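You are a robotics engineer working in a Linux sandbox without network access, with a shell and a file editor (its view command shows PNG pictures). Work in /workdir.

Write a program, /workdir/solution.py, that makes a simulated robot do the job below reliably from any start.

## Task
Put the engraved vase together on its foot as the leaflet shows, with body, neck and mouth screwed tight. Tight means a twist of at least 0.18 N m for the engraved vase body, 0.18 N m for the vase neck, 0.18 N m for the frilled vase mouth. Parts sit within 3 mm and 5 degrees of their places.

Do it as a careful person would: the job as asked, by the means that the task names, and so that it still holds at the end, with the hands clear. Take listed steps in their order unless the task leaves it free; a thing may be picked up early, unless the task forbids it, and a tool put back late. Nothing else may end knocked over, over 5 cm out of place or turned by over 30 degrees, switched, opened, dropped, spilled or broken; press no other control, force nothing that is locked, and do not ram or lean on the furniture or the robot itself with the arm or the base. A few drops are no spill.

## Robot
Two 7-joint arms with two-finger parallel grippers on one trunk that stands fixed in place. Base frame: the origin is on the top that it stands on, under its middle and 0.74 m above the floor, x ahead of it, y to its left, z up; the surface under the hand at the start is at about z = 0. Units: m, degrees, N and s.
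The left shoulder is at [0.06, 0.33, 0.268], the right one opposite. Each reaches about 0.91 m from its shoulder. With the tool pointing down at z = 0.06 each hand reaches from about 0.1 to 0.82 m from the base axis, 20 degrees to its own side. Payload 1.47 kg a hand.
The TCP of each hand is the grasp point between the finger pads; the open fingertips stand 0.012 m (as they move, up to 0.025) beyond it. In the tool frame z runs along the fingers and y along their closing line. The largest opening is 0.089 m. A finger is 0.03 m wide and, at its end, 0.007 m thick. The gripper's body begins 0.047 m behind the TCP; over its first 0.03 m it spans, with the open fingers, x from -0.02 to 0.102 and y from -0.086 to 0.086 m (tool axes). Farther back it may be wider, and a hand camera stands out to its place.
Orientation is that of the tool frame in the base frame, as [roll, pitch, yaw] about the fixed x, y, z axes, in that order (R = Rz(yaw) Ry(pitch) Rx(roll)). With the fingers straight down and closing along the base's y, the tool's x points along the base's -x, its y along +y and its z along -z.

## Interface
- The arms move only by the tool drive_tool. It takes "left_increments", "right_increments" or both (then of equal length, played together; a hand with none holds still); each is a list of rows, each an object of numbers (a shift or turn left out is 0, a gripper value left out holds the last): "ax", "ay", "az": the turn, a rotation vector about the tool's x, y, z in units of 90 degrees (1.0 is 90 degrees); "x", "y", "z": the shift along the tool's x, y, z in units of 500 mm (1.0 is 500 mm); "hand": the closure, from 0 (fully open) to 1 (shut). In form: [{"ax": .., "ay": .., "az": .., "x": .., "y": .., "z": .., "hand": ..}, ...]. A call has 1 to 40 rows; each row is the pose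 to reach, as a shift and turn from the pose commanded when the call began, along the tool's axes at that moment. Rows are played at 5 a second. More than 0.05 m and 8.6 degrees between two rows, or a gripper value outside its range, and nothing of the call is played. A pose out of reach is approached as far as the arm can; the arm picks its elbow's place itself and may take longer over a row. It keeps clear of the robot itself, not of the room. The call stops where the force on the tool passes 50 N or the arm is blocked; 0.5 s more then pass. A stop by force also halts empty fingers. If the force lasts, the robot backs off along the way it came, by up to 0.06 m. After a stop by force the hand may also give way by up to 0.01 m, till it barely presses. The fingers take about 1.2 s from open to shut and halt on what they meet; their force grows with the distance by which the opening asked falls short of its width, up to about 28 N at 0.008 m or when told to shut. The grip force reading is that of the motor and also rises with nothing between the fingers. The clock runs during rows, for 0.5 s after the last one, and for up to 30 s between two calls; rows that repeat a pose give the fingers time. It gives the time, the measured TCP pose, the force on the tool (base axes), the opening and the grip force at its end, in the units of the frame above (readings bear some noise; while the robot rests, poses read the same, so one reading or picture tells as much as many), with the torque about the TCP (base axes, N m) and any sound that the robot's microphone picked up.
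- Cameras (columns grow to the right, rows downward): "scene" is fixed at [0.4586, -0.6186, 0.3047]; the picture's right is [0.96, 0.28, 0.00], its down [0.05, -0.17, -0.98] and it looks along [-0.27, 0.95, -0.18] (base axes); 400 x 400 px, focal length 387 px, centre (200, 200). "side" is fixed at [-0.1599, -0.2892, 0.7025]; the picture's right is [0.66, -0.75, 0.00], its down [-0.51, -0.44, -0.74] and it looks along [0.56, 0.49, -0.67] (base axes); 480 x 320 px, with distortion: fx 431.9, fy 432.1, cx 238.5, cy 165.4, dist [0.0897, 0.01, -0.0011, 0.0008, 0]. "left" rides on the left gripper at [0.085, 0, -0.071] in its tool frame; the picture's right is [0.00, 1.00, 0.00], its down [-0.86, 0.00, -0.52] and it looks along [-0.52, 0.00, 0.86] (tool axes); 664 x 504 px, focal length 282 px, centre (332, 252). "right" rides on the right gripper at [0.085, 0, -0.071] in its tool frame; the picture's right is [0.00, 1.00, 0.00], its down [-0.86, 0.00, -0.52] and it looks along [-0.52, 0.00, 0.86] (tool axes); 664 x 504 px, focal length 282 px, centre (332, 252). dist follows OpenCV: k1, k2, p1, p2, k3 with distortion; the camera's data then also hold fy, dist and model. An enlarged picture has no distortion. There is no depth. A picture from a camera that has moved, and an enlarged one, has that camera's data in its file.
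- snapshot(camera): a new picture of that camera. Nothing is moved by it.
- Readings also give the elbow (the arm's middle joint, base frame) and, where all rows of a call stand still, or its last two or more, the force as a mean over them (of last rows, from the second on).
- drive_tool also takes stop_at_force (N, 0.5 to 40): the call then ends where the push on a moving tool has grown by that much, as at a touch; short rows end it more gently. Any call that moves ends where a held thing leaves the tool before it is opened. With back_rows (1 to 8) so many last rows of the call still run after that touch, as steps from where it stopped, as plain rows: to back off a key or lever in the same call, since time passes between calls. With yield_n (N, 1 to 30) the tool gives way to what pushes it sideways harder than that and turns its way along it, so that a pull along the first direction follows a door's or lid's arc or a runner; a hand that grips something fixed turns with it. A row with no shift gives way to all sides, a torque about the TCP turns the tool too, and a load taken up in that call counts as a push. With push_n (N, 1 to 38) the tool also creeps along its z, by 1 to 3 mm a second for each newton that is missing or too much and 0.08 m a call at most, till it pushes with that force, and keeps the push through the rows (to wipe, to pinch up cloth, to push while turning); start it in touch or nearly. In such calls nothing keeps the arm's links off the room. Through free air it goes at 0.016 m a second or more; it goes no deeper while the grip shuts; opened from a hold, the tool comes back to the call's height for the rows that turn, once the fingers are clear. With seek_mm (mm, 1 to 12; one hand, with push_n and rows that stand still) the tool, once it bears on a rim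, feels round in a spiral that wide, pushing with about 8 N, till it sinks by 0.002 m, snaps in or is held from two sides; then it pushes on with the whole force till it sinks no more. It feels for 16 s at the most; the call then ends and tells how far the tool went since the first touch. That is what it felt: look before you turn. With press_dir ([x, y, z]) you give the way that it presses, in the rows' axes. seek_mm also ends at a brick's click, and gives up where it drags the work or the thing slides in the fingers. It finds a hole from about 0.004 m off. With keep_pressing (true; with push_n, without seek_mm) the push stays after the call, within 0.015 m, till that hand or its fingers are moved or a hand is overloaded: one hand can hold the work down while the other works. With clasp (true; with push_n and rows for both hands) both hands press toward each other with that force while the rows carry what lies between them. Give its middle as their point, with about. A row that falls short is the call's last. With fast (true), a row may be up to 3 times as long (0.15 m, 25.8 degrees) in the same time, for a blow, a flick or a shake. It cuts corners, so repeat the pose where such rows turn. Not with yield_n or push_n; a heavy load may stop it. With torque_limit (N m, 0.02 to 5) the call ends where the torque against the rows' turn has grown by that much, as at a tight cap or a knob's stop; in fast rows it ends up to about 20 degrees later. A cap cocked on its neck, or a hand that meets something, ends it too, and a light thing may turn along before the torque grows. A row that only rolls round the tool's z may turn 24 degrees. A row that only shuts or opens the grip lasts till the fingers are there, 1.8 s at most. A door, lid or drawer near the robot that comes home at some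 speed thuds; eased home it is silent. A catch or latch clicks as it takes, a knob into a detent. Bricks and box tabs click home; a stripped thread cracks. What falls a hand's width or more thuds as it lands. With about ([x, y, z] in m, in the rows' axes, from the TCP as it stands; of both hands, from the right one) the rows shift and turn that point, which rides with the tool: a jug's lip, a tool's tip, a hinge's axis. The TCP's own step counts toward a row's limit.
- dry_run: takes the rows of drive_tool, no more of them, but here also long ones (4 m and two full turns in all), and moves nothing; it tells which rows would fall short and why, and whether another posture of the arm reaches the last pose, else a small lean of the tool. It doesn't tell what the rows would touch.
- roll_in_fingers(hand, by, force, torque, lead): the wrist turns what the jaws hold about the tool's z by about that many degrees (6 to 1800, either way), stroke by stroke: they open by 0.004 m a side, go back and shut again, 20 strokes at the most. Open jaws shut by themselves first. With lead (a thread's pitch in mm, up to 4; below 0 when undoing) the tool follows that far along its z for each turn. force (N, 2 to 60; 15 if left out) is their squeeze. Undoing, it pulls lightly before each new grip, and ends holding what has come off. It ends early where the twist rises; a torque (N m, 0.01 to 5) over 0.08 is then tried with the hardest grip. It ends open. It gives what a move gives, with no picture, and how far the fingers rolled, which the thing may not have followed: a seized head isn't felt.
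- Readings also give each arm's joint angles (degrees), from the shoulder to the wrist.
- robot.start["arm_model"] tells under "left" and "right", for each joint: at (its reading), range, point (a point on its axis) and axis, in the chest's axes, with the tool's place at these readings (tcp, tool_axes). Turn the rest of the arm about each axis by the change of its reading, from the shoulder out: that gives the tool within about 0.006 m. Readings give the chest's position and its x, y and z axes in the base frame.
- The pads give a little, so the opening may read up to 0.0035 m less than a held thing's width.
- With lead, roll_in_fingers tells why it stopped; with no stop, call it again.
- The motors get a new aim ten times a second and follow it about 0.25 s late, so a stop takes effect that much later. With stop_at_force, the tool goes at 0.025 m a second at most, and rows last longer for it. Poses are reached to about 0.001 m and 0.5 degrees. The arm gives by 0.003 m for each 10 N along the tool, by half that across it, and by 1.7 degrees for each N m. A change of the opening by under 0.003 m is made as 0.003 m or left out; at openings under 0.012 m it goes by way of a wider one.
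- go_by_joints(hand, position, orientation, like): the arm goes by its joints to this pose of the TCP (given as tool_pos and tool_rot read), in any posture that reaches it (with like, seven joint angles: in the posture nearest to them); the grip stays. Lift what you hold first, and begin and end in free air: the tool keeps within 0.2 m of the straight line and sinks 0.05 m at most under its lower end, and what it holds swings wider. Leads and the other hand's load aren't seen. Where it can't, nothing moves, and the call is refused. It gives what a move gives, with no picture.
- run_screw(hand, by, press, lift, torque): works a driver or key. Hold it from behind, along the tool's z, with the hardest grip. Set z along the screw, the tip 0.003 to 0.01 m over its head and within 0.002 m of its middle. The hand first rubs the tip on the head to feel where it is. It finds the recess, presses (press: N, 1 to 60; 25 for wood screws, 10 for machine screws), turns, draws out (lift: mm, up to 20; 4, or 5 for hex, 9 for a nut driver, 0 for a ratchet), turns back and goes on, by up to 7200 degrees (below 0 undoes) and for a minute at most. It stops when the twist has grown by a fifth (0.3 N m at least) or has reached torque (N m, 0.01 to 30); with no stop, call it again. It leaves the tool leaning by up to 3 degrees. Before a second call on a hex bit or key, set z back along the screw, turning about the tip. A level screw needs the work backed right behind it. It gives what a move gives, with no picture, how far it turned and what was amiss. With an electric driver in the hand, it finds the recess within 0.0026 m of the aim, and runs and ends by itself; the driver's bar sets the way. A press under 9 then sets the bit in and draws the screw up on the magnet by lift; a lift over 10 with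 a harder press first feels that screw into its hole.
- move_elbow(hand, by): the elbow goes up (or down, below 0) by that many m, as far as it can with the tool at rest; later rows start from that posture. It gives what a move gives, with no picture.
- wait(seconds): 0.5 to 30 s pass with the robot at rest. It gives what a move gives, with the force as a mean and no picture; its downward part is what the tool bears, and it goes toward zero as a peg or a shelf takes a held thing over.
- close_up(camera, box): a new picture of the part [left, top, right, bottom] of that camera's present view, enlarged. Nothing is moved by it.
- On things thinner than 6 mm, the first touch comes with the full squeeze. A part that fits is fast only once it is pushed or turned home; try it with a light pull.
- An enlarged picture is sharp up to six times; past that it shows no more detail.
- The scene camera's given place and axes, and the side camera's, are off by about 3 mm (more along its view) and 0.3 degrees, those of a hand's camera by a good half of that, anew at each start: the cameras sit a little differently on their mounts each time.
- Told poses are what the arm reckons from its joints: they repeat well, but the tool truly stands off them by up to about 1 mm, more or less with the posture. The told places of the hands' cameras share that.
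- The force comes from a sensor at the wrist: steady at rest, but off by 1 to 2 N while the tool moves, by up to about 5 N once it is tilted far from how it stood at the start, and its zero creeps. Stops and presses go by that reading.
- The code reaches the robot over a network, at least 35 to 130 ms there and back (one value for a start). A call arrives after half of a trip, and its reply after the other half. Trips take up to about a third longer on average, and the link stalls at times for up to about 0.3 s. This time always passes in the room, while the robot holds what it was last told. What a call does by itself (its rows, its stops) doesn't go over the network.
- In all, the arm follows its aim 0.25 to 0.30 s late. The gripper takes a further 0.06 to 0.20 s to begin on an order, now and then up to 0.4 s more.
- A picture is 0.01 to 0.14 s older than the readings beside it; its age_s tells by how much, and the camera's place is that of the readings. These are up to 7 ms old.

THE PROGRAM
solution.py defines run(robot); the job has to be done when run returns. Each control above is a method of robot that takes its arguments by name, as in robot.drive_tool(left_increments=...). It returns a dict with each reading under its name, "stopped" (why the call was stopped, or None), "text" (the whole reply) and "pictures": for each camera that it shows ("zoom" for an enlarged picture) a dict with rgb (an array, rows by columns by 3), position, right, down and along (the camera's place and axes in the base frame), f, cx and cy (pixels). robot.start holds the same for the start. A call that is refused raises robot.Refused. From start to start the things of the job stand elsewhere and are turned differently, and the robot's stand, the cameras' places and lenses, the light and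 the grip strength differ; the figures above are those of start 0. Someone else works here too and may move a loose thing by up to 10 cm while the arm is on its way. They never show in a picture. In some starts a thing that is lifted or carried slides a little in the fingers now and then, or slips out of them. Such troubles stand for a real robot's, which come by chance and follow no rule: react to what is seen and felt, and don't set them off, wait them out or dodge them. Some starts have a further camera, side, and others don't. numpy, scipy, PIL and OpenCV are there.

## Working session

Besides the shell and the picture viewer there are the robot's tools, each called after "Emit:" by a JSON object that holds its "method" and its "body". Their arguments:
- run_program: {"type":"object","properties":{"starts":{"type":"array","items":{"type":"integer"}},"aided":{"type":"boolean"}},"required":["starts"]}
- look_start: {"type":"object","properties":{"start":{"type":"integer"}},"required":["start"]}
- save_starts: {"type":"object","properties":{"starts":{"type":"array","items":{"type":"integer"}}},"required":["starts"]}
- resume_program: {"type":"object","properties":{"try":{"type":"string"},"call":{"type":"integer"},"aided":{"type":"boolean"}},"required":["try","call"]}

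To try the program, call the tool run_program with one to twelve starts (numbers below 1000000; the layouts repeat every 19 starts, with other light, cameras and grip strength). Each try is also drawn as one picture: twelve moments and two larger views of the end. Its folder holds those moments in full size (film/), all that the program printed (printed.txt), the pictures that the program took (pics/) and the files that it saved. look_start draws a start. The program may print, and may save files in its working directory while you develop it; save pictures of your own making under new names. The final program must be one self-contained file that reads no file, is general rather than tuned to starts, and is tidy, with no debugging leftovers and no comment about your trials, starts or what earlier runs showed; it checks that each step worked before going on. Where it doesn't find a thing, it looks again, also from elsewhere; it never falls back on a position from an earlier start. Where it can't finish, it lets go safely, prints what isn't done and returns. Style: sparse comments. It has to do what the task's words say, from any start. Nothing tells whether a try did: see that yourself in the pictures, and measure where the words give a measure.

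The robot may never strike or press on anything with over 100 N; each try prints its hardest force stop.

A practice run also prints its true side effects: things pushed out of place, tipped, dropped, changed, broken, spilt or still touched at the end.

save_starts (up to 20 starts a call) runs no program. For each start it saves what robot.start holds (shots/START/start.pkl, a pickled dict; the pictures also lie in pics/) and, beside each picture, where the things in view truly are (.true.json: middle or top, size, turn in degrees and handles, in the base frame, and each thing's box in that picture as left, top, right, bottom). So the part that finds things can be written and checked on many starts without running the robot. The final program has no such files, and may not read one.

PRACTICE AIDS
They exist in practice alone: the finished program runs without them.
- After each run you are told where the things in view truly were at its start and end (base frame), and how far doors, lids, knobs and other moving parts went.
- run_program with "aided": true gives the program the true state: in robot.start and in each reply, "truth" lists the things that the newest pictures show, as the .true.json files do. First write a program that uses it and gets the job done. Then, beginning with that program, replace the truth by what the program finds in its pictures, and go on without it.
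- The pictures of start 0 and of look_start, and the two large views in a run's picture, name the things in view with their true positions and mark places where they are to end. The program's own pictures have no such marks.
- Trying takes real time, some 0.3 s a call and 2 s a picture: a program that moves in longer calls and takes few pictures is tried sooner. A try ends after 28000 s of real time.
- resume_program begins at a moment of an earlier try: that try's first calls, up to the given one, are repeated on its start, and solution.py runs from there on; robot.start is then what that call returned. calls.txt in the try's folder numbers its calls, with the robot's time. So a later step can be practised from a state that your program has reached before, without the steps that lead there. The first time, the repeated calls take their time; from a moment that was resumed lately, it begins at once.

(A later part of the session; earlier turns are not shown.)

```bash
cd /workdir && cat src/i_build.py
```

```text
# ---------------------------------------------------------------- putting together

# The twist aimed at (N m) and the least that is accepted. The mouth's twist also passes through the neck's thread.
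TIGHT, ENOUGH = 0.30, {BODY: 0.24, NECK: 0.18, MOUTH: 0.24}
STROKE = 130  # degrees of wrist roll to either side
# For tightening: the TCP's height over the part's underside, the part's width, and the push (N).
# The body is pushed by the palm on its rod, so that the table holds the foot; the neck on its flare.
FIRM_GRIP = {BODY: (0.111, 0.0574, 35), NECK: (0.0295, 0.031, 14), MOUTH: (0.045, 0.0584, 0)}
PRESS_REACH = 0.32  # nearer to its base, an arm chatters when it pushes hard
BASE_BERTH = 0.29  # nearer to an arm's base, its shoulder is in the other hand's way


def over_vase(arm, spot, part, least=0.003):
    """The ways to wait over the vase, from where a part can be lowered onto its seat."""
    grip = Grip.from_above(part)
    low, high = (height + grip.pose.p[2] for height in (SEAT[part], TIP[part] + 0.05))
    return overhead(arm, spot, low, high, grip.opening, [arm.cell.room.vase, part], least)


def side_hold(spot, yaw, dip):
    R = frame(turn(heading(yaw + 90), dip) @ heading(yaw), UP)
    return spot + 0.098 * UP - 0.01 * R[:, 2], R


def side_holds(arm, spot, beside, skip, least=0.003):
    """The ways to hold the vase's body from the side, while the other arm is in the posture beside."""
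    choices = [(yaw, dip) for yaw in range(0, 360, 15) for dip in (2, 10)]
    targets = [(*side_hold(spot, yaw, dip), dip / 20) for yaw, dip in choices]
    ways = arm.plan(targets, HOVER + 0.02, hand_balls(FULL), skip, least, beside)
    return [(cost, choices[i], q) for cost, i, q in ways]


def team(cell, spot, part, skip, least=0.003):
    """The arm best placed to screw a part, its ways, and those of the other arm to hold the body; or None."""
    teams = []
    for arm in cell.arms.values():
        for way in over_vase(arm, spot, part, least)[:1]:
            holds = side_holds(arm.other, spot, way[2], skip, least)
            if holds:
                teams.append((way[0] + holds[0][0], arm, [way], holds))
    return min(teams, key=lambda entry: entry[0])[1:] if teams else None


def pressers(cell, spot, least=0.003):
    """The arms that are well placed to push on the body, with their ways."""
    return {arm: ways for arm in cell.arms.values()
            if length(spot - arm.base) > PRESS_REACH and (ways := over_vase(arm, spot, BODY, least))}


def good_site(cell, spot):
    gone = [part for part in PARTS if part not in (SMALL, MOUTH)]
    return (all(length(spot - arm.base) > BASE_BERTH for arm in cell.arms.values())
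            and any(over_vase(arm, spot, WIDE, 0.005) for arm in cell.arms.values())
            and pressers(cell, spot, 0.02) and team(cell, spot, NECK, gone, 0.02))


def site_foot(cell):
    """Leaves the foot where both arms can work at it."""
    spot = cell.room.poses[FOOT].p
    if not good_site(cell, spot):
        spots = free_spots(cell, FOOT, spot, [[arm] for arm in cell.arms.values()])
        shift(cell, FOOT, [entry for entry in spots if good_site(cell, entry[0])])


def two_views(arm, points):
    """Close pictures of points below the hand, from two sides. Ends with the wrist wound back."""
    views = []
    for roll in (-STROKE + 110, -STROKE):
        arm.wind(roll)
        views.append(arm.eye.close(points, 0.012))
    return views


def look_down(arm, shape, pose, height_error):
    """Measures an upright shape below the hand."""
    rims = shape.rims(pose)
    views = two_views(arm, rims[rims[:, 2] > pose.p[2] + shape.height - 0.06])
    screens = {view: [(arm.held, arm.in_hand.out_of(*view.tool))] for view in views if arm.held}
    top = pose.at(shape.height)
    slides = [Sweep(view, top, 1800, 0.014).slide(shape, pose, screens.get(view, ())) for view in views]
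    guesses = [found for found, _ in slides] + [Pose(np.mean([found.p for found, _ in slides], 0))]
    error = np.array([0.005, 0.005, height_error])
    return max((fit(views, shape, guess, near(guess, error, 0.2), 0.002, screens) for guess in guesses),
               key=lambda result: result[1])


def find_vase(arm):
    room = arm.cell.room
    pose, score = look_down(arm, room.vase, room.poses[room.vase], 0.001)
    if score < 0.3:
        raise VaseGone("the vase is not where it was")
    room.poses[room.vase] = room.vase.at_rest(pose.at(room.vase.height))
    return room.poses[room.vase]


def check_on_vase(arm, part, proud):
    """Sees that a part is on the vase, no more than proud (m) over its seat. Gives its pose."""
    room = arm.cell.room
    pose, score = look_down(arm, part, Pose(room.poses[room.vase].at(SEAT[part] + proud / 4)), 0.004)
    if score < 0.25 or not -0.004 < pose.p[2] - SEAT[part] < proud:
        raise VaseGone(f"the {part.name} is not on its seat")
    room.poses[room.vase] = room.vase.at_rest(pose.at(part.height / 2))
    return pose


def find_askew(arm, part):
    """The pose of a part that has come to hang on the stud's tip, or None."""
    room = arm.cell.room
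    tip = room.poses[room.vase].at(TIP[part])
    guesses = [Pose(tip - 0.00007 * tilt * UP, turn(heading(yaw), tilt) @ UP)
               for tilt in range(10, 71, 10) for yaw in range(0, 360, 15)]
    views = two_views(arm, np.concatenate([part.rims(guess) for guess in guesses]))
    sweeps = [Sweep(view, tip, 1200, 0.005) for view in views]
    guesses.sort(key=lambda guess: -sum(sweep.slide(part, guess)[1] for sweep in sweeps))
    below = [(BUILT[BEFORE[part]], room.poses[room.vase])]
    pose, score = max((fit(views, part, guess, near(guess, 0.004, 8), 0.003, below) for guess in guesses[:10]),
                      key=lambda result: result[1])
    loose = angle(pose.axis, UP) > 10 or pose.p[2] > tip[2] - 0.003
    return pose if score > 0.33 and loose else None


def lower_on_stud(arm):
    """Slips the held part over the stud, till it rests on its seat or on the thread."""
    part = arm.held

    def entered():
        return TIP[part] - arm.in_hand.out_of(arm.p, arm.R).p[2] > 0.0035

    for attempt in range(4):
        vase = find_vase(arm)
        look_in_hand(arm)
        waiting = arm.p
        p, R = tool_for(arm, Pose(vase.at(TIP[part])))
        arm.way_out = Grip.from_above(part).opening, 0.06
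        for height in (0.012, 0.006, 0.004, 0.003, 0.002):
            arm.line(p + height * UP, R)
            if height < 0.005 and length((arm.p - p)[:2]) < 0.0005:
                break
        if length(arm.p - p) > 0.008:
            raise Trouble(f"the {arm.name} hand does not get to the stud")
        lowest = p[2] - (TIP[part] - SEAT[part] + 0.008)
        push(arm, np.r_[p[:2], lowest], 4)
        if not entered():
            look_in_hand(arm)
        if not entered() and attempt > 1:
            arm.drive(arm.rows((0, 0, 0)) * 3, push_n=3, seek_mm=3)
            push(arm, np.r_[arm.p[:2], lowest], 4)
        if entered():
            return
        arm.line(arm.p + 0.008 * UP, step=0.001)
        arm.line(np.r_[arm.p[:2], waiting[2]])
        arm.way_out = None
    raise Trouble(f"the {part.name} does not go onto the stud")


def start_thread(arm):
    """Gives a part that was just set on its thread a first turn about its own axis."""
    axis, middle = -arm.in_hand.axis, arm.in_hand.p - arm.in_hand.axis * arm.in_hand.p[2] / arm.in_hand.axis[2]
    arm.drive(arm.rows((0, 0, 0), 2 * STROKE * axis, swing=8.3), push_n=4, about=middle.tolist())
    arm.cell.turn_left -= 2 * STROKE


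def put_on(cell, part):
    room = cell.room
    proud = 0.006 if part in PITCH else 0.0025
    if part is WIDE and room.vase is FOOT:
        site_foot(cell)
    ways = {arm: over_vase(arm, room.poses[room.vase].p, part) for arm in cell.arms.values()}
    if room.vase is BUILT[part]:
        arm = by_cost(ways)[0][0]
        hover(arm, ways[arm])
        try:
            check_on_vase(arm, part, proud)
            room.poses.pop(part, None)
            return
        except VaseGone:
            pose = room.poses.get(part) or find_askew(arm, part)
            if pose is None:
                raise
            room.poses[part] = pose
            if part.aloft(pose):
                room.built_up_to(BEFORE[part])
    if part not in room.poses:
        raise Trouble(f"the {part.name} has not been found")
    cell.turn_left = THREAD
    arm = fetch(cell, part, {arm: found[0][0] for arm, found in ways.items() if found})
    room.built_up_to(BEFORE[part])
    arm.take_up(ways[arm])
    lower_on_stud(arm)
    arm.held = None
    room.built_up_to(part)
    arm.way_out = arm.way_out[0], room.vase.height + 0.045 - arm.p[2]
    if part in PITCH:
        start_thread(arm)
    arm.back_out()
    check_on_vase(arm, part, proud)


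def hover(arm, ways):
    arm.jaws(FULL)
    arm.take_up(ways)


def hold_body(arm, ways):
    """Holds the vase's body from the side."""
    room = arm.cell.room
    vase = room.vase
    arm.jaws(FULL)
    choice = arm.take_up(ways, alone=False)
    pose = room.poses[vase]
    view = arm.eye.at(vase, pose)
    guess = Sweep(view, pose.at(0.1), 1800, 0.008).slide(vase, pose)[0]
    pose, score = fit([view], vase, guess, near(pose, 0.003, 0.2), 0.002)
    if score < 0.33:
        raise VaseGone("the vase is not where it was")
    p, R = side_hold(pose.at(0.1) * [1, 1, 0], *choice)
    arm.way_out = FULL, HOVER + 0.02
    arm.line(p - 0.06 * R[:, 2], R)
    push(arm, p, 5, 0.005)
    if length(arm.p - p) > 0.003 or not 0.045 < arm.jaws(0.035) < 0.06:
        raise Trouble("the hand did not get hold of the vase's body")


def lean(arm, lift, felt, p, z):
    """A small step up or down under a load, which also takes the tool back to the place p and the direction z."""
    aside = (p - arm.p + 0.0002 * felt) * [1, 1, 0]
    arm.line(arm.p + aside + lift * UP, align(arm.R[:, 2], z) @ arm.R)


def bear_down(arm, force, unloaded):
    """Presses straight down on the vase."""
    p, z = arm.p, arm.R[:, 2]
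    for _ in range(20):
        felt = np.array(arm.read("force")) - unloaded
        if felt[2] > force - 2:
            break
        lean(arm, -min(0.0003 * (force - felt[2]), 0.002), felt, p, z)


def ease_off(arm, unloaded):
    """Takes the push off the vase and lets go of it. Gives the place where it was held."""
    p, z = arm.p, arm.R[:, 2]
    for _ in range(12):
        felt = np.array(arm.read("force")) - unloaded
        if felt[2] < 4:
            break
        lean(arm, min(0.0003 * felt[2], 0.003), felt, p, z)
    arm.jaws(arm.way_out[0])
    arm.line(arm.p + 0.004 * UP)
    return p


def take_hold(arm, part, pose, reach, width, roll=-STROKE):
    """Grips a part on the vase with the wrist wound to roll. Gives the force and the twist felt before."""
    arm.wind(roll)
    p = pose.at(reach)
    arm.line(np.r_[p[:2], arm.p[2]], align(arm.R[:, 2], -UP) @ arm.R, width=width + 0.018)
    arm.way_out = width + 0.018, arm.cell.room.vase.height + 0.045 - p[2]
    push(arm, p, 5, 0.004)
    unloaded = np.array(arm.read("force")), arm.read("wrist_torque")[2]
    if length(arm.p - p) > 0.004 or not -0.006 < arm.jaws(width - 0.012) - width < 0.008:
        raise Trouble(f"the fingers missed the {part.name}")
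    return unloaded


def steady(arm):
    """Whether the wrist's torque is free of the chatter that lets the foot creep round."""
    torques = [arm.cell.call("wait", seconds=0.5 + 0.037 * i)[f"{arm.name}_wrist_torque"] for i in range(4)]
    return np.std(torques, axis=0).max() < 0.05


def draw_tight(arm, lead, unloaded):
    """Turns on in small steps till the twist is there, grows no more or the wrist is at its end. Gives the twist."""
    twists, best = [0.0], 0.0
    while best < TIGHT and arm.wound < STROKE and len(twists) < 90 and sum(twist > 0.13 for twist in twists) < 14:
        degrees = 2.0 if twists[-1] > TIGHT else 3.0 if twists[-1] > 0.1 else 6.0
        arm.roll(degrees, 3, lead * degrees)
        twists.append(arm.read("wrist_torque")[2] - unloaded)
        best = max(best, min(twists[-2:]))
    return best


def screw_home(arm, part, pose):
    """Runs a part down its thread, tightens it, and gives the twist reached."""
    cell, grip, lead = arm.cell, Grip.from_above(part), PITCH[part] / 360
    reach, width, force = FIRM_GRIP[part]

    def move_on(degrees, p):
        cell.turn_left -= degrees
        return Pose(np.r_[p[:2], max(pose.p[2] - lead * degrees, SEAT[part] - 0.001)])

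    spare = -30 if part is BODY else 50
    while cell.turn_left > spare + 5:
        unloaded = take_hold(arm, part, pose, grip.pose.p[2] - 0.003, grip.width)
        degrees = min(cell.turn_left - spare, 2 * STROKE)
        if part is BODY:
            arm.roll(degrees, 15, push_n=6)
        elif arm.roll(degrees, 15, lead * degrees, torque_limit=0.12)["stopped"]:
            cell.turn_left = 0
        pose = move_on(degrees, ease_off(arm, unloaded[0]))
    best = 0.0
    for roll in (-STROKE, -40, -100, 20, -70, -10):
        unloaded = take_hold(arm, part, pose, reach, width, roll)
        bear_down(arm, force, unloaded[0])
        twist = draw_tight(arm, lead, unloaded[1]) if steady(arm) else 0.0
        pose = move_on(arm.wound - roll, ease_off(arm, unloaded[0]))
        if twist >= TIGHT or min(twist, best) >= ENOUGH[part]:
            return max(best, twist)
        best = max(best, twist)
    return best


def tighten(cell, part):
    room = cell.room
    spot = room.poses[room.vase].p
    if part is BODY:
        ways = pressers(cell, spot) or {arm: over_vase(arm, spot, part) for arm in cell.arms.values()}
        arm, ways = by_cost(ways)[0]
        hover(arm, ways)
    else:
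        chosen = team(cell, spot, part, [room.vase])
        if not chosen:
            raise Trouble("the arms can't both get at the vase")
        arm, ways, holds = chosen
        hover(arm, ways)
        check_on_vase(arm, part, 0.006)
        hold_body(arm.other, holds)
    twist = screw_home(arm, part, check_on_vase(arm, part, 0.006))
    arm.back_out()
    arm.other.back_out()
    if twist < ENOUGH[part]:
        raise Trouble(f"the {part.name} took a twist of only {twist:.2f} N m")
    check_on_vase(arm, part, 0.0025)


# ---------------------------------------------------------------- the job

def look_round(cell, _):
    wanted = [part for part in PARTS if part not in cell.room.poses]
    if wanted:
        survey(cell, wanted, wanted)
    if FOOT not in cell.room.poses:
        raise VaseGone("the vase foot was not found")
    for arm in cell.arms.values():
        calibrate(arm)


def lay_aside(arm):
    """Frees a hand that still holds a part."""
    part = arm.held
    try:
        put_down(arm, standing(free_spots(arm.cell, part, arm.p, [[arm]])))
    except Trouble:
        arm.back_out()
        if arm.held:
            spot = free_spots(arm.cell, part, arm.p, [[arm]])[0][0]
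            pose = arm.in_hand.out_of(arm.p, arm.R)
            arm.line(arm.p + (spot - pose.at(part.height / 2)) * [1, 1, 0])
            push(arm, arm.p - (part.rims(pose)[:, 2].min() + 0.01) * UP, 4, 0.003)
            arm.cell.room.poses[part], arm.held = part.at_rest(spot), None
            arm.way_out = FULL, HOVER
    arm.back_out()


def let_go(cell):
    for arm in sorted(cell.arms.values(), key=lambda arm: arm.R[2, 2]):
        arm.back_out()
        if arm.held:
            lay_aside(arm)


def recover(cell, part, step, trouble):
    """Frees the hands and finds out where things are now."""
    room = cell.room
    let_go(cell)
    loose = PARTS[PARTS.index(part) + (step is not put_on):]
    gone = isinstance(trouble, VaseGone)
    needed = [room.vase] * gone + [part] * (step is put_on and (gone or room.vase is not BUILT[part]))
    if step is look_round:
        needed = loose
    found = survey(cell, loose + [room.vase] * (gone or room.vase is FOOT), needed)
    if step is put_on and part in needed and part not in found:
        room.poses.pop(part, None)
        room.built_up_to(part)


def persist(cell, step, part):
    """Tries a step again and again; gives what kept it from working, or None."""
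    troubles = []
    while len(troubles) < 16 and sum(isinstance(trouble, VaseGone) for trouble in troubles) < 5:
        cell.failures = len(troubles)
        try:
            if troubles:
                recover(cell, part, step, troubles[-1])
            step(cell, part)
            return None
        except SETBACKS as error:
            troubles.append(error)
            print(f"Trouble: {error}")
    return troubles[-1]


def run(robot):
    cell = Cell(robot)
    steps = [(look_round, FOOT, "find the parts")]
    for part in PARTS[1:]:
        steps.append((put_on, part, f"put on the {part.name}"))
        if part in PITCH:
            steps.append((tighten, part, f"screw the {part.name} tight"))
    while steps and not persist(cell, *steps[0][:2]):
        steps.pop(0)
    try:
        let_go(cell)
        for arm in cell.arms.values():
            arm.retire()
    except SETBACKS as error:
        print(f"Trouble: {error}")
    print("Not done: " + "; ".join(text for _, _, text in steps) if steps else "The vase is together and tight.")
```

```bash
cd /workdir && cat src/d_arm.py && cat src/a_geom.py
```

```text
# ---------------------------------------------------------------- room and arms

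class Trouble(Exception):
    """A step that did not work out."""


class NoWay(Trouble):
    """A move that could not be made as planned; the arm is in free air."""


class VaseGone(Trouble):
    """The vase is not where it was last seen."""


SETBACKS = (Trouble, ArithmeticError, LookupError, ValueError, cv2.error)


class Room:
    """What the arms have to keep clear of."""

    STAND = [((0, 0, 0), (0, 0, 0.05), 0.058), ((0.05, 0, 0.098), (-0.11, 0, 0.098), 0.032),
             ((-0.01, 0, 0.1), (-0.17, 0, 0.75), 0.028)]
    BACK = np.moveaxis(np.mgrid[40:74, -90:120, 0:1][..., 0], 0, -1) / 100

    def __init__(self):
        self.poses = {}
        self.bare, self.leeway = np.zeros(self.BACK.shape[:2], bool), np.full(self.BACK.shape[:2], -1.0)
        self.vase = FOOT
        # Front edge, backward direction and half width; until it is seen, the whole back of the table is shunned.
        self.leaflet = (np.array([0.48, 0.1, 0.0]), heading(0), 0.5)

    def built_up_to(self, part):
        self.poses[BUILT[part]] = self.poses.pop(self.vase)
        self.vase = BUILT[part]

    def lose(self, part, point):
        """Notes where a part that fell from a point is likely to be."""
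        if part is not FOOT and length((point - self.poses[self.vase].p)[:2]) < 0.03:
            self.built_up_to(part)
        else:
            self.poses[part] = part.at_rest(point)

    def leaflet_distance(self, points):
        edge, back, half = self.leaflet
        d = points - edge
        slope = 0.85 * (d @ back) - 0.52 * d[..., 2]
        out = np.stack([-slope, np.abs(d @ np.cross(UP, back)) - half, d[..., 2] - 0.27, -(d @ back)], -1)
        face, corner = out.max(-1), np.linalg.norm(np.maximum(out[..., :3], 0), axis=-1)
        return np.maximum(face, 0.8 * corner + np.minimum(face, 0))

    def back_distance(self, points):
        """Distance to the back of the table beside the leaflet, where it has not been seen to be bare."""
        edge, back, half = self.leaflet
        cells = np.clip(np.round(100 * (points - self.BACK[0, 0])[..., :2]), 0, np.array(self.bare.shape) - 1)
        return np.max([0.60 - points[..., 0], points[..., 2] - 0.45,
                       half + 0.05 - np.abs((points - edge) @ np.cross(UP, back)),
                       self.leeway[tuple(np.moveaxis(cells.astype(int), -1, 0))]], 0)

    def note_bare(self, bare):
        self.bare |= bare
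        self.leeway[:] = -1.0
        self.leeway = 0.01 * ndimage.distance_transform_edt(self.bare | (self.back_distance(self.BACK) > 0)) - 0.02

    def distance(self, points, skip=()):
        """Distance to everything but the table and the arms."""
        x, y, z = np.moveaxis(points, -1, 0)
        shelf = np.max([0.58 - x, y - 0.08, (1.23 - x - z) / np.sqrt(2)], 0)
        wall = 0.74 - x - 0.15 * np.clip(z, 0, 0.15)
        d = np.min([self.leaflet_distance(points), self.back_distance(points), shelf, wall], 0)
        for a, b, r in self.STAND:
            d = np.minimum(d, segment_distance(points, np.array(a, float), np.array(b, float)) - r)
        for part, pose in self.poses.items():
            if part not in skip:
                d = np.minimum(d, part.distance(points, pose))
        return d


# Extra room kept from each ball of the other arm, and what a turn of each joint counts on a route.
BERTH = np.r_[[0.045] * 4, [0.025] * 6, 0, 0.025, 0, 0, 0, 0, 0.025, 0, 0]
EFFORT = np.array([1.0, 1.3, 0.8, 1.0, 0.7, 0.7, 0.25])
COLUMN = 0.066  # the robot lets no hand come nearer to the axis of an arm's base
TUCKED = [(-12, 0, 128, 0, 62), (-12, 0, 110, 0, 80), (-40, 0, 132, 0, 88)]  # joints 2 to 6
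# Joint angles to travel within: asked for an extreme posture, the robot may swing into quite another one.
FENCE = np.radians([(-150, -58, -85, 20, -130, 12, -159), (150, 95, 85, 174, 130, 118, 159)])


class Arm:
    def __init__(self, cell, name):
        self.cell, self.name = cell, name
        start = cell.robot.start
        self.chain = Chain(start["arm_model"][name], np.array(start["chest position"]))
        self.base = self.chain.shoulder * [1, 1, 0]
        self.park = np.radians([60 * np.sign(self.base[1]) * self.chain.sense, *TUCKED[0], 0])
        self.held = self.in_hand = self.held_width = None
        self.way_out = None
        self.held_up = []
        self.came_by = np.zeros((0, 7))
        self.eye = Eye(self)

    def read(self, key):
        return self.cell.state[f"{self.name}_{key}"]

    @property
    def other(self):
        return self.cell.arms[OTHER[self.name]]

    @property
    def q(self):
        return np.radians(self.read("joint angles"))

    @property
    def p(self):
        return np.array(self.read("tool_pos"))

    @property
    def R(self):
        return Rotation.from_euler("xyz", self.read("tool_rot"), degrees=True).as_matrix()

    @property
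    def width(self):
        return self.read("grip_width")

    def tool_balls(self, width=None):
        balls = hand_balls(self.width if width is None else width)
        return np.vstack([balls, self.held.balls(self.in_hand)]) if self.held else balls

    def clearance(self, q, tool=None, skip=(), table=True, beside=None):
        """The least gap, for each posture, to the room, the other arm and the arm itself."""
        centres, radii = self.chain.balls(q, self.tool_balls() if tool is None else tool)
        gap = self.cell.room.distance(centres, skip) - radii
        gap = np.minimum(gap, centres[..., 2] - radii + (0 if table else 0.03) * (radii < 0.01))
        for arm, first, radius in ((self, 7, 0.046), (self.other, 0, 0.048)):
            part = centres[:, first:]
            column = np.minimum(segment_distance(part, arm.base, arm.base + 0.25 * UP) - radius,
                                np.hypot(np.maximum(np.linalg.norm(part[..., :2] - arm.base[:2], axis=-1) - 0.064, 0),
                                         np.maximum(part[..., 2] - 0.012, 0)))
            gap[:, first:] = np.minimum(gap[:, first:], column - radii[first:])
        gap = gap.min(1)
        for near, far, slack in ((slice(0, 3), slice(9, None), 0.03), (slice(4, 8), slice(12, None), 0.025)):
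            apart = np.linalg.norm(centres[:, near, None] - centres[:, None, far], axis=-1)
            gap = np.minimum(gap, (apart - radii[near, None] - radii[far]).min((1, 2)) + slack)
        theirs, their_radii = self.other.chain.balls(self.other.q if beside is None else beside, HAND_HULL)
        apart = np.linalg.norm(centres[:, :, None] - theirs[0], axis=-1)
        return np.minimum(gap, (apart - radii[:, None] - their_radii - BERTH).min((1, 2)))

    def may_try(self, p, R, tool, skip, least):
        """Whether the tool alone has room at a pose, and was not held up on its way to such a pose before."""
        centres = p + tool[:, :3] @ R.T
        columns = [segment_distance(centres, arm.base, arm.base + 0.2 * UP) - COLUMN for arm in (self, self.other)]
        return (length(p - self.chain.shoulder) < 0.95
                and (np.min([self.cell.room.distance(centres, skip), *columns], 0) - tool[:, 3]).min() > least
                and not any(length(p - at) < 0.015 and np.trace(R.T @ turned) > 2.9 for at, turned in self.held_up))

    def plan(self, targets, back=0.0, tool=None, skip=(), least=0.003, beside=None):
        """Ways to reach targets (p, R, cost) from back (m) along the tool: (cost, index, posture there), best first."""
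        tool = self.tool_balls() if tool is None else tool
        beside = self.other.park if beside is None else beside
        index = [i for i, (p, R, _) in enumerate(targets) if self.may_try(p, R, tool, skip, least)]
        if not index:
            return []
        seeds = [self.chain.seeds(*targets[i][:2]) for i in index]
        index = np.repeat(index, len(seeds[0]))
        p, R, cost = (np.array([targets[i][k] for i in index], float) for k in range(3))
        q, ok = self.chain.solve(p, R, np.concatenate(seeds))
        if not ok.any():
            return []
        index, p, R, cost, q = (v[ok] for v in (index, p, R, cost, q))
        stages = np.linspace(0, back, 1 + int(np.ceil(back / 0.035)))
        trail, ok = self.track(q, [(p - d * R[:, :, 2], R) for d in stages])
        ok &= ((trail[:, -1] > FENCE[0]) & (trail[:, -1] < FENCE[1])).all(1)
        gap = np.min([self.clearance(q, tool, skip, False, beside) for q in trail.transpose(1, 0, 2)], 0)
        cost += np.maximum(self.chain.strain(trail[:, 0]), self.chain.strain(trail[:, -1]))
        cost += 150 * np.maximum(0, 0.015 - gap)
        cost += min(0.25 * self.cell.failures, 1.5) * self.cell.random.random(len(targets))[index]
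        return [(cost[k], index[k], trail[k, -1]) for k in np.argsort(cost) if ok[k] and gap[k] > least]

    def take_up(self, ways, alone=True):
        """Travels to the first of the planned ways that it can get to, and gives its index."""
        if ways and alone:
            self.other.retire()
        ways = sorted(ways, key=lambda way: way[0] + 0.05 * length(way[2] - self.q))
        trouble = NoWay(f"out of the {self.name} arm's reach")
        tried = []
        for _, index, q in ways:
            if len(tried) < 6 and all(np.abs(q - other).max() > 0.3 for other in tried):
                tried.append(q)
                try:
                    self.travel(q)
                    return index
                except NoWay as error:
                    trouble = error
        raise trouble

    def retire(self):
        if np.abs(self.q - self.park).max() > 0.2:
            try:
                self.travel(self.park)
            except NoWay:
                self.other.travel(self.other.park)
                self.travel(self.park)

    def track(self, q, poses):
        """Follows poses from the postures q, as drive_tool would. Gives all postures met and who got through."""
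        trail, alive = [], np.ones(len(q), bool)
        for p, R in poses:
            moved, ok = self.chain.solve(p, R, q, 10)
            alive &= ok & (np.abs(moved - q).max(1) < 0.6) & (self.chain.room(moved) > 0.04)
            q = moved
            trail.append(q)
        return np.stack(trail, 1), alive

    def perches(self, q):
        """Postures with the tool raised and drawn back from where it is at q, or with the arm drawn in."""
        p, R = (v[0] for v in self.chain.forward(q)[:2])
        spots = np.array([p + up * UP - back * R[:, 2] for up in (0.04, 0.10, 0.17) for back in (0, 0.06)])
        found, ok = self.chain.solve(spots, R, np.tile(q, (len(spots), 1)))
        tucked = [np.r_[q[0] + 0.7 * q[2], np.radians(shape), q[6]] for shape in TUCKED]
        return np.vstack([found[ok], tucked])

    def route(self, goal):
        """Joint-space corners of a short, clear way to the goal, on which the tool does not point up."""
        start, random, tool = self.q, self.cell.random, self.tool_balls()

        def gaps(qs):
            centres, radii = self.chain.balls(qs, tool)
            height, upward = (centres[:, 12:, 2] - radii[12:]).min(1), self.chain.forward(qs)[1][:, 2, 2]
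            return np.c_[self.clearance(qs, tool), height - 0.04, 0.035 - 0.1 * upward]

        ends = gaps(np.array([start, goal]))

        def clear(qs):
            need = [gap - 0.002 + 0.05 * np.abs((qs - q) * EFFORT).max(1, keepdims=True)
                    for q, gap in zip((start, goal), ends)]
            return (gaps(qs) >= np.minimum(0.03, np.minimum(*need))).all(1)

        perches = np.clip(np.vstack([self.perches(start), self.perches(goal), self.came_by]), *FENCE)
        nodes = anchors = np.vstack([start, goal, perches[clear(perches)]])
        tested = {}
        for spread in (0.05, 0.15, 0.3, 0.5, 0.7):
            a, b = anchors[random.integers(len(anchors), size=(2, 90))]
            share = np.clip(random.random((90, 1)) + random.normal(0, 0.25, (90, 7)), 0, 1)
            extra = np.clip(a + share * (b - a) + random.normal(0, spread, (90, 7)), *FENCE)
            nodes = np.vstack([nodes, extra[clear(extra)]])
            cost = np.linalg.norm((nodes[:, None] - nodes) * EFFORT, axis=-1)
            cost = cost + 0.15 * cost ** 2 + 0.12
            cost[len(anchors):] += 0.25
            for (i, j), ok in tested.items():
                cost[i, j], cost[j, i] = ok * cost[i, j], ok * cost[j, i]
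            cost[0, 1] *= 0.01
            for _ in range(150):
                before = dijkstra(cost, indices=0, return_predecessors=True)[1]
                way = [1]
                while way[-1] > 0:
                    way.append(before[way[-1]])
                if way[-1] < 0:
                    break
                for i, j in map(sorted, zip(way, way[1:])):
                    if (i, j) not in tested:
                        steps = 2 + int(np.abs(nodes[j] - nodes[i]).max() / 0.04)
                        tested[i, j] = clear(np.linspace(nodes[i], nodes[j], steps)).all()
                    if not tested[i, j]:
                        cost[i, j] = cost[j, i] = 0
                        cost[j] *= 1.1 if j >= len(anchors) else 1
                        break
                else:
                    return nodes[way[-2::-1]]
        raise NoWay(f"no clear way for the {self.name} arm")

    def travel(self, goal):
        """Goes by the joints to a posture, in legs short enough to be run as planned."""
        self.came_by = np.vstack([self.q, self.route(goal)])
        for corner in self.came_by[1:]:
            start = self.q
            for legs in range(1, 9):
                p = self.chain.forward(np.linspace(start, corner, 6 * legs + 1))[0]
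                runs = [p[6 * i:6 * i + 7] for i in range(legs)]
                if all(segment_distance(run, run[0], run[-1]).max() < 0.07
                       and run[:, 2].min() > min(run[0, 2], run[-1, 2]) - 0.02 for run in runs):
                    break
            for q in np.linspace(start, corner, legs + 1)[1:]:
                if np.abs(q - self.q).max() < 0.002:
                    continue
                p, R = (v[0] for v in self.chain.forward(q)[:2])
                self.cell.call("go_by_joints", hand=self.name, position=p.tolist(), like=np.degrees(q).tolist(),
                               orientation=Rotation.from_matrix(R).as_euler("xyz", degrees=True).tolist())
                if length(self.p - p) > 0.01:
                    raise Trouble(f"the {self.name} arm stopped on its way: {self.cell.state['stopped']}")
                if np.abs(self.q - q).max() > 0.6:
                    raise NoWay(f"the {self.name} arm took another posture than planned")

    def rows(self, shift, spin=(0, 0, 0), step=0.03, swing=7.0, width=None):
        """Rows for a straight shift (m) and turn (degrees) in the tool's axes."""
        n = int(np.clip(np.ceil(max(length(shift) / step, length(spin) / swing)), 1, 40))
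        move = np.r_[np.asarray(shift) / 0.5, np.asarray(spin) / 90]
        rows = [dict(zip(("x", "y", "z", "ax", "ay", "az"), (move * (i + 1) / n).tolist())) for i in range(n)]
        if width is not None:
            for row in rows:
                row["hand"] = float(np.clip(1 - width / FULL, 0, 1))
        return rows

    def drive(self, rows, **options):
        return self.cell.call("drive_tool", **{f"{self.name}_increments": rows}, **options)

    def line(self, p, R=None, step=0.03, width=None, **options):
        spin = np.zeros(3) if R is None else Rotation.from_matrix(self.R.T @ R).as_rotvec(degrees=True)
        return self.drive(self.rows(self.R.T @ (p - self.p), spin, step, width=width), **options)

    @property
    def wound(self):
        """The wrist's roll about the tool's z, in degrees from the middle of its range."""
        return self.chain.roll_sense * np.degrees(self.q[6])

    def roll(self, degrees, swing=20.0, advance=0.0, **options):
        return self.drive(self.rows((0, 0, advance), (0, 0, degrees), swing=swing), **options)

    def wind(self, degrees, **options):
        if abs(degrees - self.wound) > 3:
            self.roll(degrees - self.wound, **options)

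    def jaws(self, width):
        self.drive(self.rows((0, 0, 0), width=width))
        return self.width

    def back_out(self):
        """Opens, unless it carries a part, and draws back from among the things."""
        if self.way_out:
            (opening, distance), self.way_out = self.way_out, None
            if not self.held:
                self.jaws(opening)
            self.line(self.p - distance * self.R[:, 2])


class Cell:
    """The robot, its latest readings and what is known of the room."""

    def __init__(self, robot):
        self.robot, self.state = robot, dict(robot.start)
        self.room = Room()
        self.arms = {name: Arm(self, name) for name in HANDS}
        self.overviews = []
        self.turn_left = 0
        self.random = np.random.default_rng(0)
        self.failures = 0  # of the step in hand; the more there are, the more other ways get tried

    def call(self, control, **arguments):
        try:
            reply = getattr(self.robot, control)(**arguments)
        except self.robot.Refused as refusal:
            raise NoWay(f"{control} was refused: {refusal}") from None
        self.state.update(reply)
        for arm in self.arms.values():
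            if arm.held and (arm.width < arm.held_width - 0.005 or "left the tool" in (reply["stopped"] or "")):
                part, arm.held = arm.held, None
                self.room.lose(part, arm.in_hand.out_of(arm.p, arm.R).p)
                raise Trouble(f"the {part.name} slipped out of the fingers")
        return reply
"""Puts the engraved vase together on its foot and screws body, neck and mouth tight.

The parts are found by laying their turned outlines on the hand cameras' pictures. Each is taken from
above, stood up first if it lies, and slipped onto its stud. The body is tightened while it presses the
foot on the table; neck and mouth are tightened while the other hand holds the body.
"""
from itertools import product

import cv2
import numpy as np
from scipy import ndimage
from scipy.sparse.csgraph import dijkstra
from scipy.spatial.transform import Rotation

UP = np.array([0.0, 0.0, 1.0])
FULL = 0.0888
HANDS = ("left", "right")
OTHER = {"left": "right", "right": "left"}
AREA = np.array([(-0.02, -0.46), (0.61, 0.68)])  # the working area
OPEN = np.array([(0.12, -0.36), (0.50, 0.58)])  # where parts are put down
TABLE = np.array([(-0.05, -0.50), (0.735, 0.78)])  # as far as a fallen part is looked for
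LEAFLET_HALF = 0.21


# ---------------------------------------------------------------- geometry

def unit(v):
    v = np.asarray(v, float)
    return v / np.maximum(np.linalg.norm(v, axis=-1, keepdims=True), 1e-12)


def length(v):
    return float(np.linalg.norm(v))


def angle(a, b):
    return float(np.degrees(np.arccos(np.clip(unit(a) @ unit(b), -1, 1))))


def heading(degrees):
    return np.array([np.cos(np.radians(degrees)), np.sin(np.radians(degrees)), 0.0])


def bearing(v):
    return float(np.degrees(np.arctan2(v[1], v[0])))


def turn(axis, degrees):
    return Rotation.from_rotvec(unit(axis) * np.radians(degrees)).as_matrix()


def align(a, b):
    """The smallest rotation that takes direction a to b."""
    axis = np.cross(a, b)
    return turn(axis if length(axis) > 1e-9 else frame(a)[:, 0], angle(a, b))


def frame(z, x=None):
    z = unit(z)
    x = np.eye(3)[np.argmin(np.abs(z))] if x is None else np.asarray(x, float)
    x = unit(x - z * (x @ z))
    return np.column_stack([x, np.cross(z, x), z])


def downward(yaw, tilt=0.0):
    """Tool pointing down, its camera looking towards yaw; tilt swings the fingers that way too."""
    R = frame(-UP, -heading(yaw))
    return turn(R[:, 1], -tilt) @ R


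def fingertip(width):
    """How far the fingertips stand beyond the TCP at an opening."""
    return float(np.sqrt(0.055 ** 2 - (0.0355 - (FULL - width) / 2) ** 2) - 0.030)


def segment_distance(points, a, b):
    ab = b - a
    t = np.clip((points - a) @ ab / max(ab @ ab, 1e-12), 0, 1)
    return np.linalg.norm(points - a - t[..., None] * ab, axis=-1)
```

```bash
cd /workdir && cat src/g_find.py && cat src/c_kin.py
```

```text
# ---------------------------------------------------------------- finding things

def find_leaflet(views):
    """The leaflet's front edge, where the table turns bright along a line of the leaflet's width."""
    best = 0.0, None
    xs, ys = np.arange(0.38, 0.68, 0.002), np.arange(-0.6, 0.9, 0.005)
    span = int(2 * LEAFLET_HALF / 0.005)
    for yaw in np.arange(-20, 20.1, 1.0):
        back, across = heading(yaw), heading(yaw + 90)
        points = xs[:, None, None] * back + ys[:, None] * across
        total, count = np.zeros((2, len(xs), len(ys)))
        for view in views:
            pixels = [view.project(points + d * back) for d in (-0.012, -0.003, 0.003)]
            far, table, paper = (view.sample(p).mean(-1) + 5 for p in pixels)
            seen = view.inside(pixels[0]) & view.inside(pixels[2]) & ~view.gripper_mask(pixels[2])
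            total += seen * (np.clip((paper - np.maximum(table, far)) / table, 0, 0.12) - 0.05)
            count += seen
        score = ndimage.uniform_filter1d(total / np.maximum(count, 1), span, axis=1, mode="constant") / 0.07
        i, j = np.unravel_index(score.argmax(), score.shape)
        if score[i, j] > best[0]:
            best = score[i, j], (points[i, j] - 0.003 * back, back, LEAFLET_HALF + 0.012)
    return best


def within(points, area):
    return ((points[..., :2] > area[0]) & (points[..., :2] < area[1])).all(-1)


def free_table(view, cell, known):
    """Mask of the pixels that show the table, but for the known things on it."""
    pixels = np.stack(np.meshgrid(*(np.arange(1.5, n, 4) for n in view.size)), -1)
    rays, spots = view.rays(pixels), view.on_level(pixels, 0)
    free = within(spots, TABLE if cell.failures else AREA) & ~view.gripper_mask(pixels)
    for height in np.arange(0, 0.28, 0.02):
        free &= cell.room.leaflet_distance(view.on_level(pixels, height)) > 0.01
    balls = [(np.array(a) + t * (np.array(b) - a), r) for a, b, r in Room.STAND for t in np.linspace(0, 1, 12)]
    for arm in cell.arms.values():
        centres, radii = arm.chain.balls(arm.q, arm.tool_balls())
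        balls += [ball for ball in zip(centres[0], radii) if length(ball[0] - view.eye) > 0.25]
        balls += [(arm.base + z * UP, 0.056) for z in np.arange(0.02, 0.26, 0.02)]
        free &= np.linalg.norm(spots - arm.base, axis=-1) > 0.07
    for centre, radius in balls:
        free &= rays @ unit(centre - view.eye) < np.sqrt(max(0, 1 - (radius / length(centre - view.eye)) ** 2))
    free = cv2.resize(free.astype(np.uint8), tuple(view.size), interpolation=cv2.INTER_NEAREST)
    for part, pose in known:
        if (part.rims(pose) - view.eye).dot(view.R[:, 2]).min() > 0.02:
            hull = silhouette(view, part, pose).astype(np.int32)
            cv2.polylines(cv2.fillConvexPoly(free, hull, 0), [hull], True, 0, 10)
    return free > 0


def blobs(view, free):
    """The outlines, as pixels, of the patches of sharp edges on the free table."""
    smooth = cv2.GaussianBlur(view.image, (0, 0), 0.8)
    slope = np.sqrt(sum((cv2.Sobel(smooth, cv2.CV_32F, *d) ** 2).sum(2) for d in ((1, 0), (0, 1)))) / 8
    edges = (slope > max(6.0, 4 * np.median(slope[free]))) & free
    patches = cv2.morphologyEx(edges.astype(np.uint8), cv2.MORPH_CLOSE, np.ones((5, 5), np.uint8))
    found = []
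    for contour in cv2.findContours(patches, cv2.RETR_EXTERNAL, cv2.CHAIN_APPROX_SIMPLE)[0]:
        hull = cv2.convexHull(contour)[:, 0]
        if min(extent(view.on_level(hull, 0.01))) > 0.022:
            found.append(hull)
    return found


def extent(outline):
    return cv2.minAreaRect(outline[:, :2].astype(np.float32))[1]


def bare_back(view, free, hulls):
    """Which spots at the back of the table a view shows to be bare."""
    bare = free.astype(np.uint8)
    for hull in hulls:
        cv2.fillConvexPoly(bare, hull, 0)
    pixels = view.project(Room.BACK)
    u, v = np.moveaxis(np.clip(pixels, 0, view.size - 1).astype(int), -1, 0)
    return view.inside(pixels) & (bare[v, u] > 0)


def brassy(view, part, pose):
    """The share of a part's picture that is of a warmer colour than its surroundings."""
    hull = silhouette(view, part, pose).astype(np.int32)
    inside = cv2.fillConvexPoly(np.zeros(view.rgb.shape[:2], np.uint8), hull, 1) > 0
    smooth = cv2.blur(view.image, (5, 5))
    warmth = (smooth[..., 0] - smooth[..., 2]) / (smooth[..., 0] + smooth[..., 2] + 60)
    if inside.all() or not inside.any():
        return 0.0
    return float(np.mean(warmth[inside] > np.median(warmth[~inside]) + 0.12))


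def settle(view, part, tilt, pose, reach, screens=()):
    """Fits a resting part to a close picture, from a pose that is within reach (m) of the true one."""
    centre, yaw = pose.at(part.height / 2), bearing(pose.axis)
    sweep = Sweep(view, centre, 1800, reach)
    swings = np.linspace(-1, 1, 9) * np.degrees(0.012 / part.height) if 10 < tilt < 170 else [0]
    pose = max((sweep.slide(part, part.at_rest(centre, tilt, yaw + swing), screens) for swing in swings),
               key=lambda found: found[1])[0]
    return fit([view], part, pose, resting(part, tilt, pose), 0.0015, screens)


def recognise(view, outline, parts):
    """How each of the parts would lie within an outline on the table: (score, part, pose)."""
    (x, y), size, _ = cv2.minAreaRect(outline[:, :2].astype(np.float32))
    spot = np.array([x, y, 0.01])
    sweep = Sweep(view, spot, 1000, max(0.012, max(size) / 2 - 0.008))
    found = []
    for part in parts:
        for tilt in RESTS[part]:
            lying = 10 < tilt < 170
            if max(size) < 0.75 * max(2 * part.radius, lying * part.height):
                continue
            yaws = range(0, 360, 3 if part is BODY else 10) if lying else [0]
            tries = sorted((sweep.slide(part, part.at_rest(spot, tilt, yaw)) for yaw in yaws), key=lambda t: -t[1])
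            for pose in [tries[0][0]] + [pose for pose, _ in tries if pose.axis @ tries[0][0].axis < 0.7][:1]:
                pose, score = settle(view, part, tilt, sweep.slide(part, pose)[0], 0.005)
                score *= min(1, Trace(view, part, pose).share / 0.7)
                if BRASS.get((part, tilt)) == (brassy(view, part, pose) < 0.06):
                    score *= 0.5
                found.append((score, part, pose))
    return found


def silhouette(view, part, pose):
    return cv2.convexHull(view.project(part.rims(pose)).astype(np.float32))


def share_within(inner, outer):
    return cv2.intersectConvexConvex(inner, outer)[0] / max(cv2.contourArea(inner), 1.0)


def scan(arm, view, wanted, doubted):
    """The poses of those wanted parts that are seen in a view of the table; the doubted are made out anew."""
    room = arm.cell.room
    known = [(part, pose) for part, pose in room.poses.items() if part not in wanted]
    free = free_table(view, arm.cell, known)
    hulls = blobs(view, free)
    if arm.cell.failures:
        room.note_bare(bare_back(view, free, hulls))
    found, outlines = {}, []
    for hull in (hull.astype(np.float32) for hull in hulls):
        there = [(part, silhouette(view, part, room.poses[part])) for part in wanted if part in room.poses]
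        there = [(part, shape) for part, shape in there if share_within(shape, hull) > 0.3]
        if (len(there) == 1 and there[0][0] not in doubted
                and share_within(there[0][1], hull) > 0.85 and share_within(hull, there[0][1]) > 0.5):
            found[there[0][0]] = room.poses[there[0][0]]
        else:
            outlines.append(view.on_level(hull, 0.01))
    missing = [part for part in wanted if part not in found]
    guesses = [guess for outline in outlines if missing and max(extent(outline)) < 0.3
               for guess in recognise(arm.eye.close(outline, 0.012), outline, missing)]
    for score, part, pose in sorted(guesses, key=lambda guess: -guess[0]):
        core, shape, middle = part.balls(pose)[:, :3], silhouette(view, part, pose), pose.at(part.height / 2)
        if score > (0.36 if within(middle, AREA) else 0.45) and part not in found and all(
                other.distance(core, at).min() > 0 and share_within(shape, silhouette(view, other, at)) < 0.4
                for other, at in [*found.items(), *known]):
            found[part] = part.at_rest(middle, part.rest_tilt(pose), bearing(pose.axis))
            room.note_bare(part.distance(Room.BACK + 0.01 * UP, found[part]) < 0.035)
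    return found


# Hand, place, the way its camera looks, and its tilt that way.
VIEWPOINTS = [("left", (0.34, 0.10, 0.44), 180, -8), ("left", (0.34, 0.38, 0.44), 180, -8),
              ("right", (0.34, -0.15, 0.44), 180, -8), ("left", (0.36, 0.16, 0.36), 180, 12),
              ("left", (0.30, 0.52, 0.36), -120, 10), ("left", (0.36, 0.25, 0.40), -90, -10),
              ("right", (0.36, -0.10, 0.40), 90, -10), ("right", (0.36, -0.10, 0.36), 150, 12),
              ("left", (0.50, 0.52, 0.38), 180, -35), ("right", (0.46, -0.28, 0.38), 180, -35)]


def survey(cell, wanted, needed):
    """Finds the wanted parts anew, from one viewpoint after another until the needed ones are seen."""
    room, found, first = cell.room, {}, max(cell.failures - 1, 0) % len(VIEWPOINTS)
    for name, p, yaw, tilt in VIEWPOINTS[first:] + VIEWPOINTS[:first]:
        arm = cell.arms[name]
        try:
            arm.take_up(arm.plan([(np.array(p), downward(yaw, tilt), 0)]))
        except Trouble:
            continue
        view = arm.eye.whole()
        if len(cell.overviews) < 3:
            cell.overviews.append(view)
            score, leaflet = find_leaflet(cell.overviews)
            if score > 0.25:
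                room.leaflet = leaflet
        doubted = [part for part in needed if part is not room.vase]
        found.update(scan(arm, view, [part for part in wanted if part not in found], doubted))
        room.poses.update(found)
        if all(part in found and room.back_distance(found[part].at(part.height / 2)) > 0.08 for part in needed):
            break
    return found


# ---------------------------------------------------------------- kinematics

def hand_balls(width):
    """Balls (x, y, z, radius) in the tool frame that cover the gripper at an opening."""
    tip = fingertip(width)
    balls = []
    for side in (-1, 1):
        for x in (-0.011, 0.0, 0.011):
            balls += [(x, side * (width / 2 + 0.004), tip - dz, 0.005) for dz in (0.004, 0.016, 0.030)]
        balls += [(0, side * (width / 2 + 0.009), tip - dz, 0.009) for dz in (0.016, 0.030)]
        balls += [(0, side * (width / 2 + 0.012), tip - 0.045, 0.013),
                  (0, side * (width / 2 + 0.030), tip - 0.072, 0.016),
                  (0, side * 0.028, -0.070, 0.029), (0, side * 0.02, -0.115, 0.037)]
    balls += [(0, 0, -0.070, 0.027), (0, 0, -0.160, 0.045), (-0.042, 0, -0.100, 0.028),
              (0.085, 0, -0.077, 0.022), (0.055, 0, -0.100, 0.013)]
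    return np.array(balls)


def rolled_balls(width):
    """Balls that cover the gripper at any roll."""
    balls = hand_balls(width)
    balls = balls[(balls[:, 0] >= 0) & (balls[:, 1] >= 0)]
    return np.vstack([np.c_[balls[:, :3] @ turn(UP, a), balls[:, 3]] for a in range(0, 360, 30)])


HAND_HULL = np.array([(0, -0.04, -0.005, 0.03), (0, 0.04, -0.005, 0.03), (0, -0.04, -0.06, 0.045),
                      (0, 0.04, -0.06, 0.045), (0, 0, -0.11, 0.07), (0, 0, -0.16, 0.045), (0.075, 0, -0.085, 0.035)])


class Chain:
    """One arm's joints, for batches of postures (radians)."""

    def __init__(self, model, chest):
        self.zero = np.radians(model["at"])
        self.limits = np.radians(model["range"])
        self.points = np.array(model["point"]) + chest
        self.axes = unit(model["axis"])
        self.tcp = np.array(model["tcp"]) + chest
        self.tool = Rotation.from_matrix(np.array(model["tool_axes"]).T).as_matrix()
        self.shoulder = self.points[0]
        self.sense = float(np.sign(self.axes[0, 2]))
        self.roll_sense = float(np.sign(self.axes[6] @ self.tool[:, 2]))
        self.skew = np.array([np.cross(np.eye(3), a) for a in self.axes])

    def forward(self, q):
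        q = np.atleast_2d(q)
        R, t = np.tile(np.eye(3), (len(q), 1, 1)), np.zeros((len(q), 3))
        points, axes = [], []
        for i, K in enumerate(self.skew):
            points.append(R @ self.points[i] + t)
            axes.append(R @ self.axes[i])
            a = (q[:, i] - self.zero[i])[:, None, None]
            R = R @ (np.eye(3) + np.sin(a) * K + (1 - np.cos(a)) * (K @ K))
            t = points[-1] - R @ self.points[i]
        return R @ self.tcp + t, R @ self.tool, np.stack(points, 1), np.stack(axes, 1)

    def jacobian(self, q):
        p, R, points, axes = self.forward(q)
        J = np.concatenate([np.cross(axes, p[:, None] - points), 0.3 * axes], 2)
        return p, R, J.transpose(0, 2, 1)

    def solve(self, p, R, q, rounds=30):
        """The postures next to q that reach the poses, and which of them do."""
        q = np.array(np.atleast_2d(q))
        for _ in range(rounds):
            at, turned, J = self.jacobian(q)
            twist = Rotation.from_matrix(R @ turned.transpose(0, 2, 1)).as_rotvec()
            error = np.concatenate([p - at, 0.3 * twist], 1)
            miss = np.linalg.norm(error, axis=1)
            if miss.max() < 2e-5:
                break
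            damping = (1e-5 + 0.02 * miss ** 2)[:, None, None] * np.eye(6)
            step = (J.transpose(0, 2, 1) @ np.linalg.solve(J @ J.transpose(0, 2, 1) + damping,
                                                           error[..., None]))[..., 0]
            q += step / np.maximum(1, np.abs(step).max(1, keepdims=True) / 0.5)
            q = np.clip(q, self.limits[:, 0] + 0.02, self.limits[:, 1] - 0.02)
        return q, miss < 3e-4

    def seeds(self, p, R):
        """Plain elbow-up postures to start the search for a pose from."""
        wrist = p - 0.25 * R[:, 2] - self.shoulder
        swing = np.arctan2(wrist[1], wrist[0])
        out = []
        for elbow in (0.0, -0.6, 0.6, -1.2, 1.2):
            q = np.array([self.sense * swing - 0.7 * elbow, -0.1, elbow, 2.2, 0.0, 1.0, 0.0])
            if np.hypot(*wrist[:2]) < 0.25:
                q[1] = -0.7
            spin = np.arange(-2.5, 2.6, 0.5)
            options = np.array([np.r_[q[:4], roll, bend, last] for roll in (-1.2, 0.0, 1.2)
                                for bend in (0.4, 1.0, 1.6) for last in spin])
            fit = np.einsum("nij,ij->n", self.forward(options)[1], R) - 0.2 * np.abs(options[:, 4])
            out.append(options[np.argmax(fit)])
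        return np.array(out)

    def room(self, q):
        """Angle left to the nearest joint limit."""
        return np.minimum(q - self.limits[:, 0], self.limits[:, 1] - q).min(-1)

    def strain(self, q):
        """How awkward the postures are."""
        q = np.atleast_2d(q)
        spare = np.minimum(q - self.limits[:, 0], self.limits[:, 1] - q)
        least = np.linalg.svd(self.jacobian(q)[2], compute_uv=False)[:, -1]
        return (6 * (np.maximum(0, 0.5 - spare) ** 2).sum(1) + 0.25 * q[:, 2] ** 2 + 0.1 * q[:, 4] ** 2
                + 0.02 * q[:, 6] ** 2 + 20 * np.maximum(0, 0.1 - least))

    def balls(self, q, tool_balls):
        """Centres (posture, ball, 3) and radii: upper arm 0-3, forearm 4-8, wrist 9-11, then the hand."""
        p, R, points, axes = self.forward(q)
        shoulder, upper, elbow, wrist = points[:, 1], points[:, 2], points[:, 3], points[:, 4]
        fore = unit(axes[:, 4] * np.einsum("ni,ni->n", axes[:, 4], wrist - elbow)[:, None])
        centres = [shoulder + t * (upper - shoulder) for t in (0.0, 0.33, 0.66)] + [elbow]
        centres += [wrist - d * fore for d in (0.30, 0.23, 0.16, 0.08, 0.0)]
        centres += [points[:, 6] - d * R[:, :, 2] for d in (0.10, 0.055)] + [(wrist + points[:, 6]) / 2]
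        radii = [0.085, 0.075, 0.065, 0.09, 0.075, 0.055, 0.06, 0.07, 0.075, 0.052, 0.047, 0.055]
        hand = p[:, None] + np.einsum("nij,bj->nbi", R, tool_balls[:, :3])
        return np.concatenate([np.stack(centres, 1), hand], 1), np.r_[radii, tool_balls[:, 3]]
```

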